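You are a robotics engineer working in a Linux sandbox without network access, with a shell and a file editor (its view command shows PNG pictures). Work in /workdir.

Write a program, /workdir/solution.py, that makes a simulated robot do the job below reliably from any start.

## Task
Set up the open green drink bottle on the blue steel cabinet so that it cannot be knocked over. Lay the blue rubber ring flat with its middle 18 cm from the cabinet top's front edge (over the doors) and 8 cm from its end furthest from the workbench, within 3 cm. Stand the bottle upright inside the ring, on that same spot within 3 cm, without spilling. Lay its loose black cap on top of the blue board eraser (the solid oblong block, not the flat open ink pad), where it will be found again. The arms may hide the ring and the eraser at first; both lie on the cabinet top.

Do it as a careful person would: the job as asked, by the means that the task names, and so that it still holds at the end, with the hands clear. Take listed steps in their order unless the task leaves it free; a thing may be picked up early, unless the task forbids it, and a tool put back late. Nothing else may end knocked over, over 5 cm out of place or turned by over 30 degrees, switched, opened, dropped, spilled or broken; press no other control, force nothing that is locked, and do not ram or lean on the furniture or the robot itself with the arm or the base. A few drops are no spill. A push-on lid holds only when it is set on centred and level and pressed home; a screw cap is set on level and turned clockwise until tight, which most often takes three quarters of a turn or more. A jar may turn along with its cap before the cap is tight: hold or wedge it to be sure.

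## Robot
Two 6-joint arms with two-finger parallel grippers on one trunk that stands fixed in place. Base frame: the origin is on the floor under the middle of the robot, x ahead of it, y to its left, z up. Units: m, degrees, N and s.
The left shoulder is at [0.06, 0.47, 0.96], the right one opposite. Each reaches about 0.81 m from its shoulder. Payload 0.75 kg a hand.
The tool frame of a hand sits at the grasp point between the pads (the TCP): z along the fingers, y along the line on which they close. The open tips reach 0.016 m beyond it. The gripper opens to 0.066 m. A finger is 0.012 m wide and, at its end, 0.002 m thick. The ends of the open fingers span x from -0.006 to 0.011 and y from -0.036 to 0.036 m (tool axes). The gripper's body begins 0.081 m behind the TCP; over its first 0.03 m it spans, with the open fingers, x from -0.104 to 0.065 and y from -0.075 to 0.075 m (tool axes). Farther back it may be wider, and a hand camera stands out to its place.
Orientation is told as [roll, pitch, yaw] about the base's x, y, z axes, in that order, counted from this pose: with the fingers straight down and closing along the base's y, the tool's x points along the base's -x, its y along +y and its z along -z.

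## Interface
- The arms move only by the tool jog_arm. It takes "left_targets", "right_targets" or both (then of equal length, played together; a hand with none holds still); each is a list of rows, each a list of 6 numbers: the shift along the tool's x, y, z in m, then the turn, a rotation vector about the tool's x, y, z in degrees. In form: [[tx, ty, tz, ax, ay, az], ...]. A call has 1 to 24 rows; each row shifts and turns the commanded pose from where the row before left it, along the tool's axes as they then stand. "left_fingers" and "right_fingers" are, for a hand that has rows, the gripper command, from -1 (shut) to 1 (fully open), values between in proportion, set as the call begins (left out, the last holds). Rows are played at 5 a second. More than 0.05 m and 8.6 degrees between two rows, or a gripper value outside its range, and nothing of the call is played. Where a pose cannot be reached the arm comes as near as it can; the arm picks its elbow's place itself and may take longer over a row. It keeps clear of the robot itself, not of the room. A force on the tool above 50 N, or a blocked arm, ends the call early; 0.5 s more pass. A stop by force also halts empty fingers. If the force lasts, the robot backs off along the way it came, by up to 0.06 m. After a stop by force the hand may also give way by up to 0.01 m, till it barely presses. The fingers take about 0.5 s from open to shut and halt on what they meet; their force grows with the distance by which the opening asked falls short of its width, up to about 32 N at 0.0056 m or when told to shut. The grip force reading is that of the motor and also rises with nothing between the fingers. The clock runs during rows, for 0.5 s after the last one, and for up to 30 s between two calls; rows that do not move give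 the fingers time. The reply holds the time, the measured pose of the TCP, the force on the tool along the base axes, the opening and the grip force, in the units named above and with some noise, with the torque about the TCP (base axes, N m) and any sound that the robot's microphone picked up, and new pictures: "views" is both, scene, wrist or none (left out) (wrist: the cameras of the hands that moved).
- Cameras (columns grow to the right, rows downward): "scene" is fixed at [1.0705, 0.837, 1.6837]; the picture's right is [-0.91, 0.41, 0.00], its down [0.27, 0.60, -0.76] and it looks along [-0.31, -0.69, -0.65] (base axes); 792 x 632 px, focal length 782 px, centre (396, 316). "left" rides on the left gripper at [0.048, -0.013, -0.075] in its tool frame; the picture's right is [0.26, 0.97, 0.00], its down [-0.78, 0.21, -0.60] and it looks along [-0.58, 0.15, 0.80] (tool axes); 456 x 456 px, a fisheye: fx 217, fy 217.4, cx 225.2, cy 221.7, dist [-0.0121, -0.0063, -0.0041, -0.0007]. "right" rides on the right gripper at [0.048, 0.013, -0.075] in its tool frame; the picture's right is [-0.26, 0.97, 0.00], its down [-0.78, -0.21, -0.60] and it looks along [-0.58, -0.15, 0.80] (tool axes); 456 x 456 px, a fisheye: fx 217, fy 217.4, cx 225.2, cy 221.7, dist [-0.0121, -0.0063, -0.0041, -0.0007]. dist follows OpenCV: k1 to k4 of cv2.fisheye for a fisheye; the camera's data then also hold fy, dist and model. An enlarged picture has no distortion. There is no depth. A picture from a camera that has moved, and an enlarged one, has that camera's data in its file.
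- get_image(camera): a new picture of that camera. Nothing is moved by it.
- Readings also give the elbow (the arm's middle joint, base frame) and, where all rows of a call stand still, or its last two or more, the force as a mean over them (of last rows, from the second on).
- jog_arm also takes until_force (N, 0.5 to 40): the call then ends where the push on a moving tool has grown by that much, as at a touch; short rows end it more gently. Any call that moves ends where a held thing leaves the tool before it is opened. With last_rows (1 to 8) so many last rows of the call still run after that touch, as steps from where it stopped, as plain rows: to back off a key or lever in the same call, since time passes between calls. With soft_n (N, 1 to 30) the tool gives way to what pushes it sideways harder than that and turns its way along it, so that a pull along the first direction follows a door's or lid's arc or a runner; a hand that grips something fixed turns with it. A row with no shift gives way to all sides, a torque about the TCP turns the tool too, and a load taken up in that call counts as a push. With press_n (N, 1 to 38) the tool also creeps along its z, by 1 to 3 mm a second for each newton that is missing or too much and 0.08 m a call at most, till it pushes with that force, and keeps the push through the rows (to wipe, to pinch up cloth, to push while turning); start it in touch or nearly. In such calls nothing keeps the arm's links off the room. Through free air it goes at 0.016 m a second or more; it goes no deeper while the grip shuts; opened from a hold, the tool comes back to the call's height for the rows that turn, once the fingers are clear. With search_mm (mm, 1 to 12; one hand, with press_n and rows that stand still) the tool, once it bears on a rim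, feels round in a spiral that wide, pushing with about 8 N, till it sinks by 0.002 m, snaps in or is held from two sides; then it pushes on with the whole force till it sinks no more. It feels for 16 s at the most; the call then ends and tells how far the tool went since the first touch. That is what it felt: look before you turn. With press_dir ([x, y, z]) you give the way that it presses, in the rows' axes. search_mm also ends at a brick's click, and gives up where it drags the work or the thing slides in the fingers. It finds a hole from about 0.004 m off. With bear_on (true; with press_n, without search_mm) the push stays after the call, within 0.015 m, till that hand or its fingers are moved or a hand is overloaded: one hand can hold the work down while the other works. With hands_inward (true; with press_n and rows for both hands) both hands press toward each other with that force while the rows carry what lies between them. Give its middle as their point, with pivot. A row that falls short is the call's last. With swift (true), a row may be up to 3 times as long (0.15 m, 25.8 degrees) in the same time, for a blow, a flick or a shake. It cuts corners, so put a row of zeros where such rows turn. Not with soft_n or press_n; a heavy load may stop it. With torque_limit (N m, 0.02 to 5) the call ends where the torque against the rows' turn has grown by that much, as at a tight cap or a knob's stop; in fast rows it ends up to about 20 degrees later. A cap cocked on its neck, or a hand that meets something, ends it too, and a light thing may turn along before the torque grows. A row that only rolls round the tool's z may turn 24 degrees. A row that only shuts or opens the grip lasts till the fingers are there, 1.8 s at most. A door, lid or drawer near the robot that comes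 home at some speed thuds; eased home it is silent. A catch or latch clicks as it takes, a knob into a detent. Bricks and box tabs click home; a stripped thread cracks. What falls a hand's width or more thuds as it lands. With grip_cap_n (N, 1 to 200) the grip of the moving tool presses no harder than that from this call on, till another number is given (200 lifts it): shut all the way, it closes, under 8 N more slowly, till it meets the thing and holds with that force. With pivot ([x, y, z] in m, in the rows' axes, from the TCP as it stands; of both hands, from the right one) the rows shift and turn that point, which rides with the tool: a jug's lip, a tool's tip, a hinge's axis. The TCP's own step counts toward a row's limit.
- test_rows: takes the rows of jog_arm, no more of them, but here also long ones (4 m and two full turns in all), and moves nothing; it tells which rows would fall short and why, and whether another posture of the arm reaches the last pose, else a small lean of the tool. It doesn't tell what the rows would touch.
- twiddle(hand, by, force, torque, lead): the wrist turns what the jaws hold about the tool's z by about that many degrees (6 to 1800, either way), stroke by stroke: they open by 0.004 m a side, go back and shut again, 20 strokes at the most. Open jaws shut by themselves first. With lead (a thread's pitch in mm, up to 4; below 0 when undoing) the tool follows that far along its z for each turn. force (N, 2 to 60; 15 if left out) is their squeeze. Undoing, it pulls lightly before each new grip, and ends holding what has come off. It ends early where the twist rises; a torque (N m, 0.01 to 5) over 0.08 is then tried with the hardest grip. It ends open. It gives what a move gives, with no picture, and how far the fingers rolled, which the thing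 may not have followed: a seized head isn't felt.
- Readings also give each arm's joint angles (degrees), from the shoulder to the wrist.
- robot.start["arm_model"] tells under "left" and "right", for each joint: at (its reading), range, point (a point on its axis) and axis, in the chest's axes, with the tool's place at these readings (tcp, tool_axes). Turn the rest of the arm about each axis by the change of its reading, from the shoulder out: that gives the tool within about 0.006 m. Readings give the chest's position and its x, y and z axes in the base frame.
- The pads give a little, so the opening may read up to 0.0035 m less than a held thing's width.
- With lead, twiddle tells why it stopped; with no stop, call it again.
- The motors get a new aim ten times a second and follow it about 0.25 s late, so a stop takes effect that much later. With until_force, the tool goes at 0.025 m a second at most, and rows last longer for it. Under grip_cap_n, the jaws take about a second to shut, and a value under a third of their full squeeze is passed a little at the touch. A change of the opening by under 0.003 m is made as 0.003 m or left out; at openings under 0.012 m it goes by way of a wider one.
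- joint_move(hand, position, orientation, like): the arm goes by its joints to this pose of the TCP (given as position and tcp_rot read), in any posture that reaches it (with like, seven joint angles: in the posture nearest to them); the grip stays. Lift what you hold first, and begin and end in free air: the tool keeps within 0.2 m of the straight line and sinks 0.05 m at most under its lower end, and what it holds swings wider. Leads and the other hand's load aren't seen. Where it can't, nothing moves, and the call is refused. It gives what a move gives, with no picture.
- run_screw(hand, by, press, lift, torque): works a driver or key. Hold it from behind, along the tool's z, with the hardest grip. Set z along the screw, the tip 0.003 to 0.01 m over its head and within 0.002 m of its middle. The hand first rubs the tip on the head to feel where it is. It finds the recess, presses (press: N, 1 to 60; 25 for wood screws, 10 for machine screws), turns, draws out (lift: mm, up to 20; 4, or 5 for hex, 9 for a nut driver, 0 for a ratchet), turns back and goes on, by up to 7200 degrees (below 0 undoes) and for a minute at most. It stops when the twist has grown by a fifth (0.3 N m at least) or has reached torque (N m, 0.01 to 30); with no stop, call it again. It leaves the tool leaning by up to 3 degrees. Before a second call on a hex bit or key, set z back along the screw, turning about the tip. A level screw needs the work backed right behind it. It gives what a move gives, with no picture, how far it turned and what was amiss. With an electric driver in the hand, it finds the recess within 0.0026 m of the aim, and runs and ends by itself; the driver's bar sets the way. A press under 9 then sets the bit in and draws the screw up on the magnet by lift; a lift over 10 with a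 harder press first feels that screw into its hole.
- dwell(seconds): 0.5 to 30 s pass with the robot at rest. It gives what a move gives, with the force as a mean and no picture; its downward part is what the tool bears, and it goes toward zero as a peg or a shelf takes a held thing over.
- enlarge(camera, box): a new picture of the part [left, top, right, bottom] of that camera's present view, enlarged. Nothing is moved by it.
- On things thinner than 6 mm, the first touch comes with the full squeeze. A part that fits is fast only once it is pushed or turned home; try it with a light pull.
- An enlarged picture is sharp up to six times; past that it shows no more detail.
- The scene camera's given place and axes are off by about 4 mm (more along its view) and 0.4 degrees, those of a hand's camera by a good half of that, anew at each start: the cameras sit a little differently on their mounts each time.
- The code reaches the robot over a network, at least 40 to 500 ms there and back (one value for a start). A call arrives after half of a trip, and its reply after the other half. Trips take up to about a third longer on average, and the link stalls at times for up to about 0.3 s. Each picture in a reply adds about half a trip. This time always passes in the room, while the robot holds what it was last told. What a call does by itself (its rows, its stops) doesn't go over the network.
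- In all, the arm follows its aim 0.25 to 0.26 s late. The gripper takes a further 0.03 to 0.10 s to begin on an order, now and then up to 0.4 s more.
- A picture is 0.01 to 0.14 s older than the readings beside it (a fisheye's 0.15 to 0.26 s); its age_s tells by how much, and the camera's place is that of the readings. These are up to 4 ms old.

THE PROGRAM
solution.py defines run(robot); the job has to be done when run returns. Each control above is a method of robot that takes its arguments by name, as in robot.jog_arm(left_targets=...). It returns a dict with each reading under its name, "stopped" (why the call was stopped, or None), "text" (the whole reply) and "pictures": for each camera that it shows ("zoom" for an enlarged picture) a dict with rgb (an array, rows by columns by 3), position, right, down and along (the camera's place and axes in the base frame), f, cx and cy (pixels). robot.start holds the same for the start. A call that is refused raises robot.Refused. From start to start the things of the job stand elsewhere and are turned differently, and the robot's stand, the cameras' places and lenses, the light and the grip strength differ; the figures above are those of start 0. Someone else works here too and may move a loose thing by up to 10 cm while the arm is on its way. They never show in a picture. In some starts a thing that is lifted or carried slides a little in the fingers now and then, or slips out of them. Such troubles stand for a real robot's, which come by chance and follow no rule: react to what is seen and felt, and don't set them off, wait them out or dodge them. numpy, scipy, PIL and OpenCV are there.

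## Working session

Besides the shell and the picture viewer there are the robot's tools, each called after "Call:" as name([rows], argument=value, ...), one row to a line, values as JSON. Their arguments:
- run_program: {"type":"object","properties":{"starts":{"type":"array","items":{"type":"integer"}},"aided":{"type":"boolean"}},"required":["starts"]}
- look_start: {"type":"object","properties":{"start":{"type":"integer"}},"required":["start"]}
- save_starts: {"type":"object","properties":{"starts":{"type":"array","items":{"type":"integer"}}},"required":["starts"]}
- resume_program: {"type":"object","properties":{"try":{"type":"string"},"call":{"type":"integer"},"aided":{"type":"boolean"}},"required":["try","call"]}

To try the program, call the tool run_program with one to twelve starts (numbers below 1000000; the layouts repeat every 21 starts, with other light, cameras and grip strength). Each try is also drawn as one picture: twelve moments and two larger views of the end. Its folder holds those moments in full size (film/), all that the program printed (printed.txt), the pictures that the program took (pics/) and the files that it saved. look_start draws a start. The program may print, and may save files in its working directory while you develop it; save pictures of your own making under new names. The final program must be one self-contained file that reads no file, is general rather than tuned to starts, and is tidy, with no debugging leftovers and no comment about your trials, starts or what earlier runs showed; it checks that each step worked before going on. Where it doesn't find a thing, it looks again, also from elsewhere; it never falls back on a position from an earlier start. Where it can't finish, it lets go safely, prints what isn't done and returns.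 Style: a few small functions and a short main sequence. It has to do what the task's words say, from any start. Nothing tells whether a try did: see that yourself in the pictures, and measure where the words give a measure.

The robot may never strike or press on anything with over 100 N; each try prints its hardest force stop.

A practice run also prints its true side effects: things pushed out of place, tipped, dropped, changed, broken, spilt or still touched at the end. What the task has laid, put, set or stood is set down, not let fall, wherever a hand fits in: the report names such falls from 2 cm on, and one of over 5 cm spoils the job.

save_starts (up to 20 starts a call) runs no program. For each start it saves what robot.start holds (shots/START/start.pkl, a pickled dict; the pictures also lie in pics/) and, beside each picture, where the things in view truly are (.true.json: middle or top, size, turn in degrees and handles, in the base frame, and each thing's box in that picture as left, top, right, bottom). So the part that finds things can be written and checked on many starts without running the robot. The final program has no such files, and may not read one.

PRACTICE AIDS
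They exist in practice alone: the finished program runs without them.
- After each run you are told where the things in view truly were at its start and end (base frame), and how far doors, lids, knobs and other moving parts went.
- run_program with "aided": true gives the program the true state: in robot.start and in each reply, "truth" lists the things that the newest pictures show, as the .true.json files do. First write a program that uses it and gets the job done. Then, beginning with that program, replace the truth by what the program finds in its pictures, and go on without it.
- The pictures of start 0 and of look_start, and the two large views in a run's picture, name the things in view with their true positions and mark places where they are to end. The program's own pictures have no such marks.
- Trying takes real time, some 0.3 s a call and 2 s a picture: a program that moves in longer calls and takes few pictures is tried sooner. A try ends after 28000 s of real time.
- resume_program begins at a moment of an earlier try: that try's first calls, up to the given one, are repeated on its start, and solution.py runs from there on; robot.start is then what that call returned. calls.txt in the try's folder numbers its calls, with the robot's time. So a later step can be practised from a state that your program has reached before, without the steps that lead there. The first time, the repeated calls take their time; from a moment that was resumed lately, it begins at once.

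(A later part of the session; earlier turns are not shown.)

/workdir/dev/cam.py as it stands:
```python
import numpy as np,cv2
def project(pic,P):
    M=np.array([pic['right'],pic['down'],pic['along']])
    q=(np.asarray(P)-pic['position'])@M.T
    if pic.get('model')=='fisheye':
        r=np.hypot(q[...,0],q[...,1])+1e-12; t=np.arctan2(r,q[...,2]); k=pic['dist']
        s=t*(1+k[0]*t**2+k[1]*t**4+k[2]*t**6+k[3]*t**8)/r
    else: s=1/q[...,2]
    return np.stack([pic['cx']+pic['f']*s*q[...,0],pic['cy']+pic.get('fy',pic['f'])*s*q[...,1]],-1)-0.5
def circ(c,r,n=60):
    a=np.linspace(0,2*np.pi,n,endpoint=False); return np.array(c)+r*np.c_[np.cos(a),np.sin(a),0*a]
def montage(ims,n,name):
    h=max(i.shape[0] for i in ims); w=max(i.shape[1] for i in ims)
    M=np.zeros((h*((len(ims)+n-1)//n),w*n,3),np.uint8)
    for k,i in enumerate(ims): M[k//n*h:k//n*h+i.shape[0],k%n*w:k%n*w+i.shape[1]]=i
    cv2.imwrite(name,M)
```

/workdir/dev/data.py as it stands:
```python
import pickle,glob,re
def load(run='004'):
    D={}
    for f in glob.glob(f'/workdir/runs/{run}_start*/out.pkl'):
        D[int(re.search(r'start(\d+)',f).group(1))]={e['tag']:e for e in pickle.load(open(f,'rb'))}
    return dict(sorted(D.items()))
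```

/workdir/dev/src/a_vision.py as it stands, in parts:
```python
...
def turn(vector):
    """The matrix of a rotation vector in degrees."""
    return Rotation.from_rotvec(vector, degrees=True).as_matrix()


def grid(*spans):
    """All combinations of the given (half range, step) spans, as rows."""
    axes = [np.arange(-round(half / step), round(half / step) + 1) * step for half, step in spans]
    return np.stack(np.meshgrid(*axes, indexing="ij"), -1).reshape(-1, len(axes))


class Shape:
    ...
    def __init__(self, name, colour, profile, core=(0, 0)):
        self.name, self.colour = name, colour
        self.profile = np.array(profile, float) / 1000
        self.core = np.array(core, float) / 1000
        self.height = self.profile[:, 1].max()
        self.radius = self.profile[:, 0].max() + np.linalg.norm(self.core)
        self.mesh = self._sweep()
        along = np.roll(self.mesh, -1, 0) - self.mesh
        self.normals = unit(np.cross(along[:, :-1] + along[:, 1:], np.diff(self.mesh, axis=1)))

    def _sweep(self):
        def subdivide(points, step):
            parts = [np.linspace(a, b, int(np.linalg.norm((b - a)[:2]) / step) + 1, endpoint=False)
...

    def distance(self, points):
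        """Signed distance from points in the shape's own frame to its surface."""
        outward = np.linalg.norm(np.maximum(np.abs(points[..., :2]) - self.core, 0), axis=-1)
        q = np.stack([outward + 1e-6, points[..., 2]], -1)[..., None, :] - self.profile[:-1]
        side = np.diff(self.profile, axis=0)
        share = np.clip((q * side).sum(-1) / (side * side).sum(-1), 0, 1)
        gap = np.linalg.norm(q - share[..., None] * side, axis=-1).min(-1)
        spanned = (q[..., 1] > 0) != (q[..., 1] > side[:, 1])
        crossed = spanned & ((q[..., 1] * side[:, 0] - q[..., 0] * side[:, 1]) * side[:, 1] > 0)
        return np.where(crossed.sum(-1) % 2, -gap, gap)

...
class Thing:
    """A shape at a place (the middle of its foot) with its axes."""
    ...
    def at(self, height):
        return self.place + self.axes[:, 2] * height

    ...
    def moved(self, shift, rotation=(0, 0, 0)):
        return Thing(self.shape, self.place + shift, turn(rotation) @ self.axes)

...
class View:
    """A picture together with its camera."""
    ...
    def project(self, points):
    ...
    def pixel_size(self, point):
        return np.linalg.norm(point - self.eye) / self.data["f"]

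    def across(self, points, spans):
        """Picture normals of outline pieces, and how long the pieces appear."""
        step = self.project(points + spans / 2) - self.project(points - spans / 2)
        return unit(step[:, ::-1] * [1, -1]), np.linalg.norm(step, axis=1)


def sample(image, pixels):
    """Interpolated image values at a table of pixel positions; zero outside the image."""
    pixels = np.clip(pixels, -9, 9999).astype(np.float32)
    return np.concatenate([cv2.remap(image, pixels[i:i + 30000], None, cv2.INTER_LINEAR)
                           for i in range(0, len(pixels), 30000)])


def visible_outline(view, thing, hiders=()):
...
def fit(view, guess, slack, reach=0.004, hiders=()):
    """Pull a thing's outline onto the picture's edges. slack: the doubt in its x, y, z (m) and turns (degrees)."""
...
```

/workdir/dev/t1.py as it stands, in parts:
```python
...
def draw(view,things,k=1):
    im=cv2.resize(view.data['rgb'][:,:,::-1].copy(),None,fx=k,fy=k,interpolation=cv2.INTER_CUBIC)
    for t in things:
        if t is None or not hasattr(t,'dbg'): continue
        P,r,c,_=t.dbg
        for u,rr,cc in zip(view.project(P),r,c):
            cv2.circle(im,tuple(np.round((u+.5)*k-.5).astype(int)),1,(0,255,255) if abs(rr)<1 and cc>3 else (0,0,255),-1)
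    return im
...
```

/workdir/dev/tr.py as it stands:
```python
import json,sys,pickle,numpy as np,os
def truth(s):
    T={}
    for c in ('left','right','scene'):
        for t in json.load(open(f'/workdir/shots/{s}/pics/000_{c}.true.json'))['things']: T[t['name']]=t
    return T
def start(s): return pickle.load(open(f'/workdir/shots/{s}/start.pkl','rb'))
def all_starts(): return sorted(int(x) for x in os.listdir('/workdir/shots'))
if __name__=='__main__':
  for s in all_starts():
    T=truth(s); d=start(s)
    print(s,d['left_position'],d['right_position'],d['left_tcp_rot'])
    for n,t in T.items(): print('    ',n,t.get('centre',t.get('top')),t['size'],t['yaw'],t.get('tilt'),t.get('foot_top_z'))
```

View /workdir/dev/a.png

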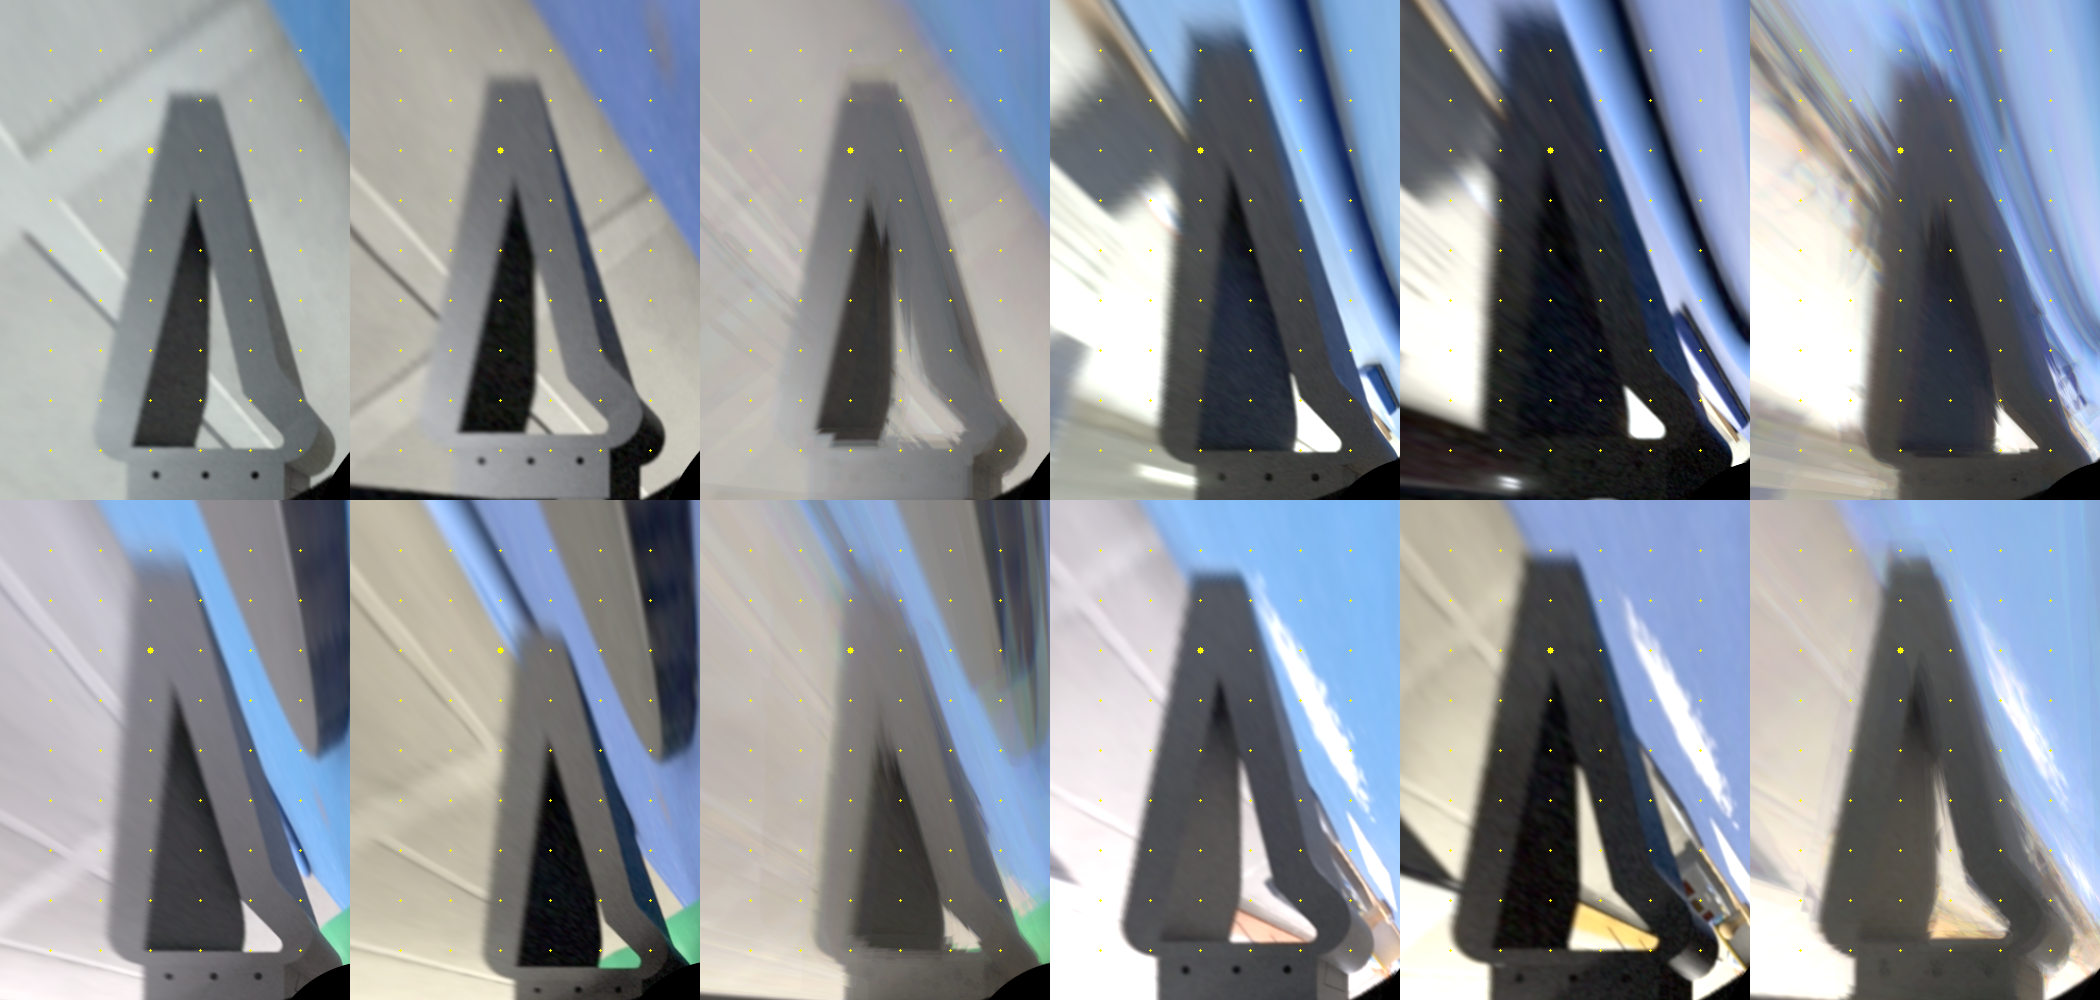

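```bash
cd /workdir/dev; cat >> src/a_vision.py <<'E'


def edge_field(view, blur):
    """The direction of the edge at each pixel as a doubled angle, with a length of up to one."""
    def slope(channel, dx, dy):
        return cv2.Sobel(channel, -1, dx, dy) / 8
    logs = np.log(view.rgb + 20)
    logs = 2 * logs - logs.mean(2, keepdims=True)
    gx, gy = slope(logs, 1, 0), slope(logs, 0, 1)
    xx, xy, yy = (gx * gx).sum(2), (gx * gy).sum(2), (gy * gy).sum(2)
    floor = 5 * np.median((xx + yy)[view.valid > 0]) + 1e-4
    return cv2.GaussianBlur(np.dstack([xx - yy, 2 * xy]) / (xx + yy + floor)[..., None], (0, 0), blur)


def colour_mask(view, colour):
    red, green, blue = np.moveaxis(view.rgb + 4, 2, 0)
    masks = {"green": (green > 1.25 * red) & (green > 1.08 * blue), "blue": (blue > 1.35 * red) & (blue > 1.1 * green)}
    masks["black"] = ~masks["green"] & ((blue < 1.35 * red) | (blue < 40)) & (green < 125)
    return masks[colour].astype(np.float32)


def search(view, guesses, shifts, step, hiders=()):
    """The best match of edges and colour among the guesses, each tried at every shift."""
    first = guesses[0]
    field = edge_field(view, max(0.7, 0.45 * step / view.pixel_size(first.at(first.shape.height / 2))))
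    mask = colour_mask(view, first.shape.colour)
    best, best_score = None, 0.0
    for guess in guesses:
        points, spans = visible_outline(view, guess, hiders)
        if len(points) < 20:
            continue
        normals, lengths = view.across(points, spans)
        picks = np.searchsorted(np.cumsum(lengths), (np.arange(70) + 0.5) / 70 * lengths.sum())
        points, (nx, ny) = points[picks], normals[picks].T
        edges = sample(field, view.project(points + shifts[:, None]))
        scores = (edges[..., 0] * (nx * nx - ny * ny) + edges[..., 1] * 2 * nx * ny).mean(1)
        body = view.project(guess.body() + shifts[:, None])
        scores *= 0.2 + 0.8 * sample(mask * view.valid, body).sum(1) / (sample(view.valid, body).sum(1) + 1)
        if scores.max() > best_score:
            best, best_score = guess.moved(shifts[scores.argmax()]), scores.max()
    if best is not None: best.score = best_score  #DEV
    return best
E
python3 - <<'E'
s=open('src/a_vision.py').read()
s=s.replace('''np.diff(self.mesh, axis=1)))
''','''np.diff(self.mesh, axis=1)))
        cloud = np.random.default_rng(0).uniform([-1, -1, 0], 1, (300, 3)) * [self.radius, self.radius, self.height]
        self.body = cloud[self.distance(cloud) <= 1e-4][:40]
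''')
s=s.replace('''    def distance(self, points):
        return self.shape''','''    def body(self):
        return self.shape.body @ self.axes.T + self.place

    def distance(self, points):
        return self.shape''')
open('src/a_vision.py','w').write(s)
E
cat > calf.py <<'E'
from t1 import *
import tr
from scipy.optimize import least_squares
R0=np.diag([-1.,1,-1])
M={}
for side in('left','right'):
    a=[];b=[]
    for s in range(20):
        d=tr.start(s);R=Rotation.from_euler('xyz',d[side+'_tcp_rot'],degrees=True).as_matrix()@R0;v=View(d['pictures'][side])
        a.append((v.eye-d[side+'_position'])@R);b.append(R.T@v.axes)
    M[side]=np.mean(a,0),Rotation.from_matrix(np.mean(b,0)).as_matrix()
    if __name__=='__main__':print(side,np.mean(a,0)*1e3,np.std(a,0)*1e3,np.std(b,0).max())
def toolpose(v,side):
    R=v.axes@M[side][1].T;return v.eye-R@M[side][0],R
class Fing:
    name='fingers';colour='black';height=-1e-9
    def __init__(s,p):
        s.p=p;P=[];S=[]
        for sg in(-1,1):
            def pt(x,z):return np.array([x,sg*(33+p[0]*(16-z)/70),z])/1000
            for a,b,n in((pt(p[1],16),pt(p[2],-50),22),(pt(p[1],16),pt(p[3],16),6),(pt(p[4],-15),pt(p[5],-55),12),(pt(p[6],-15),pt(p[7],-45),10),(pt(-5,p[8]),pt(18,p[8]),8),
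                        (pt(p[3],16)+[0,sg*p[9]/1e3,0],np.array([20,sg*p[10],-35])/1e3,16)):
                P.append(a+(np.arange(n)[:,None]+.5)/n*(b-a));S.append(np.tile((b-a)/n,(n,1)))
        s.P,s.S=np.vstack(P),np.vstack(S);s.body=np.array([[3,sg*33,z] for sg in(-1,1) for z in range(-40,15,5)])/1e3
    def outline(s,eye):return s.P,s.S
if __name__=='__main__':
  import a_vision
  cs=a_vision.colour_step; a_vision.colour_step=lambda a,b,sh:cs(a,b,sh&False)
  D=load();V=[]
  for s,d in D.items():
    for tag in('ring','cap'):
        v=View(d[tag]['pic']);V.append((s,tag,v,*toolpose(v,d[tag]['side'])))
  for s in range(20):
    if s not in D:
      for side in M: v=View(tr.start(s)['pictures'][side]);V.append((s,side,v,*toolpose(v,side)))
  p=np.array([1,-1.5,-14,7.5,2,-7,5.5,13,-58,2,42.]);cur={}
  for it in range(5):
    F=Fing(p);obs=[];ims=[]
    for i,(s,tag,v,pos,R) in enumerate(V):
        t=search(v,[Thing(F,pos,R)],grid(*[(.008,.001)]*3),.0015) if it in(0,2) else Thing(F,cur[i].place,R)
        t=cur[i]=fit(v,t,[.003]*3+[.1]*3,.002);P,r,c,n=t.dbg;ok=(np.abs(r)<4)&(c>4)
        loc=(P-t.place)@t.axes;idx=np.linalg.norm(loc[:,None]-F.P,axis=2).argmin(1)
        obs.append((v,pos,R,idx[ok],(v.project(P)+r[:,None]*n)[ok],n[ok],(t.place-pos)@R*1e3));ims.append(draw(v,[t]))
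    def res(x):
        F=Fing(x[:11]);X=x[11:].reshape(-1,6)
        return np.concatenate([((v.project(pos+(F.P[i]@turn(y[3:]).T+y[:3]/1e3)@R.T)-u)*n).sum(1) for (v,pos,R,i,u,n,_),y in zip(obs,X)]+[(X/[12,12,12,.6,.6,.6]).ravel(),X.mean(0)*[1,1,0.3,10,10,10]])
    o=least_squares(res,np.r_[p,np.concatenate([np.r_[ob[6],0,0,0] for ob in obs])],loss='soft_l1',f_scale=.7,max_nfev=12)
    p=o.x[:11];X=o.x[11:].reshape(-1,6);print(p.round(2).tolist(),np.median(np.abs(o.fun)),X.mean(0),X.std(0),min(t.support for t in cur.values()))
  montage(ims[:8],4,'a.png');print(np.abs(X).max(0))
E
time python3 calf.py
```

```text
left [ 47.5 -12.5 -74.8] [0.4 0.2 0.3] 0.0011192090720519153
right [ 47.1  11.8 -74.3] [0.2 0.1 0.1] 0.0010086967649684752
[3.28, -1.58, -17.99, 7.39, 0.58, -10.04, 5.46, 12.48, -56.88, 3.15, 48.09] 0.3105014707467911 [ 0.2 -0.3  1.5  0.1 -0.   0.1] [2.1 1.6 2.4 0.5 0.3 0.3] 0.3245830951261993
[4.69, -0.68, -20.06, 8.67, 0.29, -11.81, 6.08, 12.66, -56.23, 2.48, 53.36] 0.3018103753383994 [-0.6 -0.3  1.   0.1 -0.   0. ] [2.1 1.6 2.2 0.4 0.2 0.2] 0.45505780752485875
[6.35, -0.61, -23.11, 9.14, -1.11, -14.74, 6.02, 12.06, -55.96, 2.31, 55.37] 0.14386051526693744 [-0.8 -0.4  0.2  0.1  0.1 -0. ] [2.2 1.6 2.1 0.1 0.2 0.1] 0.5472915324649339
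[6.94, -0.2, -23.71, 9.34, -1.13, -15.39, 6.25, 12.24, -55.87, 3.16, 57.12] 0.11687461840287211 [-1.2 -0.3  0.2  0.   0.1 -0. ] [2.2 1.6 2.1 0.1 0.2 0.1] 0.8285685527138191
[6.98, -0.16, -23.72, 9.32, -1.11, -15.4, 6.28, 12.31, -55.86, 3.37, 57.28] 0.12018642918967745 [-1.2 -0.3  0.2  0.   0.1 -0. ] [2.2 1.6 2.1 0.1 0.2 0.1] 0.8214715712867873
[5.7 3.9 5.3 0.3 0.4 0.5]
real	0m28.663s
user	0m36.599s
sys	0m0.759s
```

View /workdir/dev/a.png

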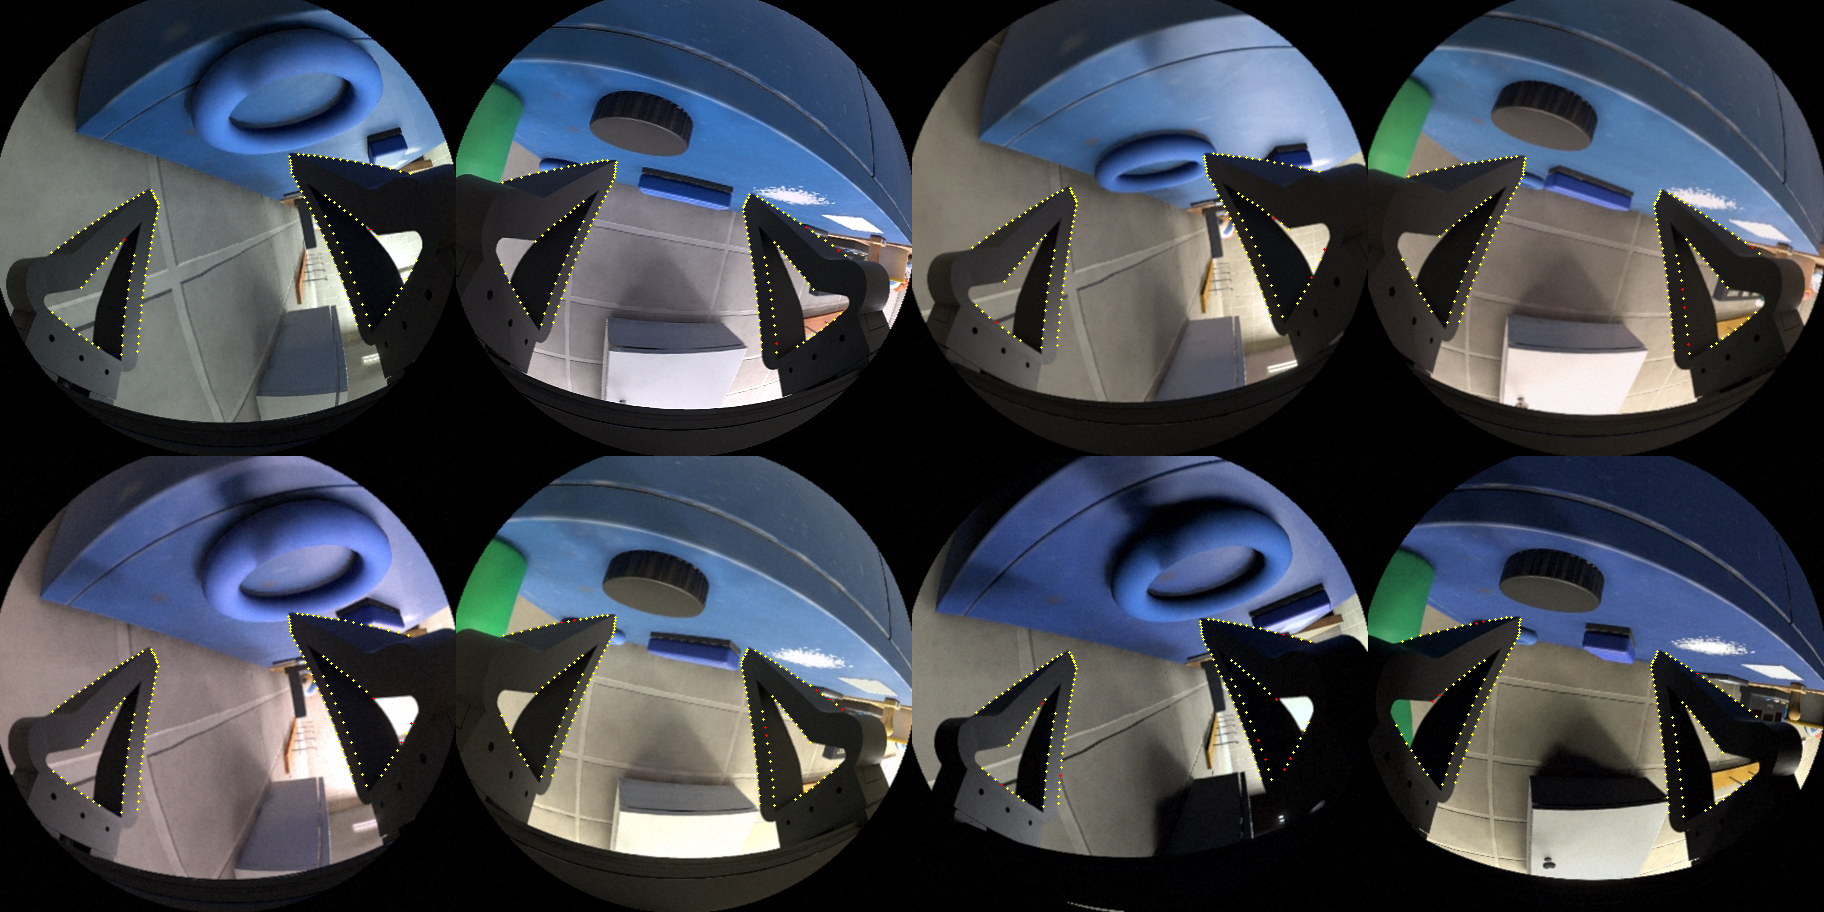

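Call:
save_starts(starts=[21,22,23,24,25,26,27,28,29,30,31,32,33,34,35,36,37,38,39,40])

```text
shots/21: start.pkl, pics/000_scene.true.json, pics/000_right.true.json, pics/000_left.true.json
shots/22: start.pkl, pics/000_scene.true.json, pics/000_right.true.json, pics/000_left.true.json
shots/23: start.pkl, pics/000_scene.true.json, pics/000_right.true.json, pics/000_left.true.json
shots/24: start.pkl, pics/000_scene.true.json, pics/000_right.true.json, pics/000_left.true.json
shots/25: start.pkl, pics/000_scene.true.json, pics/000_right.true.json, pics/000_left.true.json
shots/26: start.pkl, pics/000_scene.true.json, pics/000_right.true.json, pics/000_left.true.json
shots/27: start.pkl, pics/000_scene.true.json, pics/000_right.true.json, pics/000_left.true.json
shots/28: start.pkl, pics/000_scene.true.json, pics/000_right.true.json, pics/000_left.true.json
shots/29: start.pkl, pics/000_scene.true.json, pics/000_right.true.json, pics/000_left.true.json
shots/30: start.pkl, pics/000_scene.true.json, pics/000_right.true.json, pics/000_left.true.json
shots/31: start.pkl, pics/000_scene.true.json, pics/000_right.true.json, pics/000_left.true.json
shots/32: start.pkl, pics/000_scene.true.json, pics/000_right.true.json, pics/000_left.true.json
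shots/33: start.pkl, pics/000_scene.true.json, pics/000_right.true.json, pics/000_left.true.json
shots/34: start.pkl, pics/000_scene.true.json, pics/000_right.true.json, pics/000_left.true.json
shots/35: start.pkl, pics/000_scene.true.json, pics/000_right.true.json, pics/000_left.true.json
shots/36: start.pkl, pics/000_scene.true.json, pics/000_right.true.json, pics/000_left.true.json
shots/37: start.pkl, pics/000_scene.true.json, pics/000_right.true.json, pics/000_left.true.json
shots/38: start.pkl, pics/000_scene.true.json, pics/000_right.true.json, pics/000_left.true.json
shots/39: start.pkl, pics/000_scene.true.json, pics/000_right.true.json, pics/000_left.true.json
shots/40: start.pkl, pics/000_scene.true.json, pics/000_right.true.json, pics/000_left.true.json
```

Call:
save_starts(starts=[42,43,44,45,46,47,48,49,50,51,52,53,54,55,56,57,58,59,60,61])

```text
shots/42: start.pkl, pics/000_scene.true.json, pics/000_right.true.json, pics/000_left.true.json
shots/43: start.pkl, pics/000_scene.true.json, pics/000_right.true.json, pics/000_left.true.json
shots/44: start.pkl, pics/000_scene.true.json, pics/000_right.true.json, pics/000_left.true.json
shots/45: start.pkl, pics/000_scene.true.json, pics/000_right.true.json, pics/000_left.true.json
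shots/46: start.pkl, pics/000_scene.true.json, pics/000_right.true.json, pics/000_left.true.json
shots/47: start.pkl, pics/000_scene.true.json, pics/000_right.true.json, pics/000_left.true.json
shots/48: start.pkl, pics/000_scene.true.json, pics/000_right.true.json, pics/000_left.true.json
shots/49: start.pkl, pics/000_scene.true.json, pics/000_right.true.json, pics/000_left.true.json
shots/50: start.pkl, pics/000_scene.true.json, pics/000_right.true.json, pics/000_left.true.json
shots/51: start.pkl, pics/000_scene.true.json, pics/000_right.true.json, pics/000_left.true.json
shots/52: start.pkl, pics/000_scene.true.json, pics/000_right.true.json, pics/000_left.true.json
shots/53: start.pkl, pics/000_scene.true.json, pics/000_right.true.json, pics/000_left.true.json
shots/54: start.pkl, pics/000_scene.true.json, pics/000_right.true.json, pics/000_left.true.json
shots/55: start.pkl, pics/000_scene.true.json, pics/000_right.true.json, pics/000_left.true.json
shots/56: start.pkl, pics/000_scene.true.json, pics/000_right.true.json, pics/000_left.true.json
shots/57: start.pkl, pics/000_scene.true.json, pics/000_right.true.json, pics/000_left.true.json
shots/58: start.pkl, pics/000_scene.true.json, pics/000_right.true.json, pics/000_left.true.json
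shots/59: start.pkl, pics/000_scene.true.json, pics/000_right.true.json, pics/000_left.true.json
shots/60: start.pkl, pics/000_scene.true.json, pics/000_right.true.json, pics/000_left.true.json
shots/61: start.pkl, pics/000_scene.true.json, pics/000_right.true.json, pics/000_left.true.json
```

Call:
save_starts(starts=[63,64,65,66,67,68,69,70,71,72,73,74,75,76,77,78,79,80,81,82])

```text
shots/63: start.pkl, pics/000_scene.true.json, pics/000_right.true.json, pics/000_left.true.json
shots/64: start.pkl, pics/000_scene.true.json, pics/000_right.true.json, pics/000_left.true.json
shots/65: start.pkl, pics/000_scene.true.json, pics/000_right.true.json, pics/000_left.true.json
shots/66: start.pkl, pics/000_scene.true.json, pics/000_right.true.json, pics/000_left.true.json
shots/67: start.pkl, pics/000_scene.true.json, pics/000_right.true.json, pics/000_left.true.json
shots/68: start.pkl, pics/000_scene.true.json, pics/000_right.true.json, pics/000_left.true.json
shots/69: start.pkl, pics/000_scene.true.json, pics/000_right.true.json, pics/000_left.true.json
shots/70: start.pkl, pics/000_scene.true.json, pics/000_right.true.json, pics/000_left.true.json
shots/71: start.pkl, pics/000_scene.true.json, pics/000_right.true.json, pics/000_left.true.json
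shots/72: start.pkl, pics/000_scene.true.json, pics/000_right.true.json, pics/000_left.true.json
shots/73: start.pkl, pics/000_scene.true.json, pics/000_right.true.json, pics/000_left.true.json
shots/74: start.pkl, pics/000_scene.true.json, pics/000_right.true.json, pics/000_left.true.json
shots/75: start.pkl, pics/000_scene.true.json, pics/000_right.true.json, pics/000_left.true.json
shots/76: start.pkl, pics/000_scene.true.json, pics/000_right.true.json, pics/000_left.true.json
shots/77: start.pkl, pics/000_scene.true.json, pics/000_right.true.json, pics/000_left.true.json
shots/78: start.pkl, pics/000_scene.true.json, pics/000_right.true.json, pics/000_left.true.json
shots/79: start.pkl, pics/000_scene.true.json, pics/000_right.true.json, pics/000_left.true.json
shots/80: start.pkl, pics/000_scene.true.json, pics/000_right.true.json, pics/000_left.true.json
shots/81: start.pkl, pics/000_scene.true.json, pics/000_right.true.json, pics/000_left.true.json
shots/82: start.pkl, pics/000_scene.true.json, pics/000_right.true.json, pics/000_left.true.json
```

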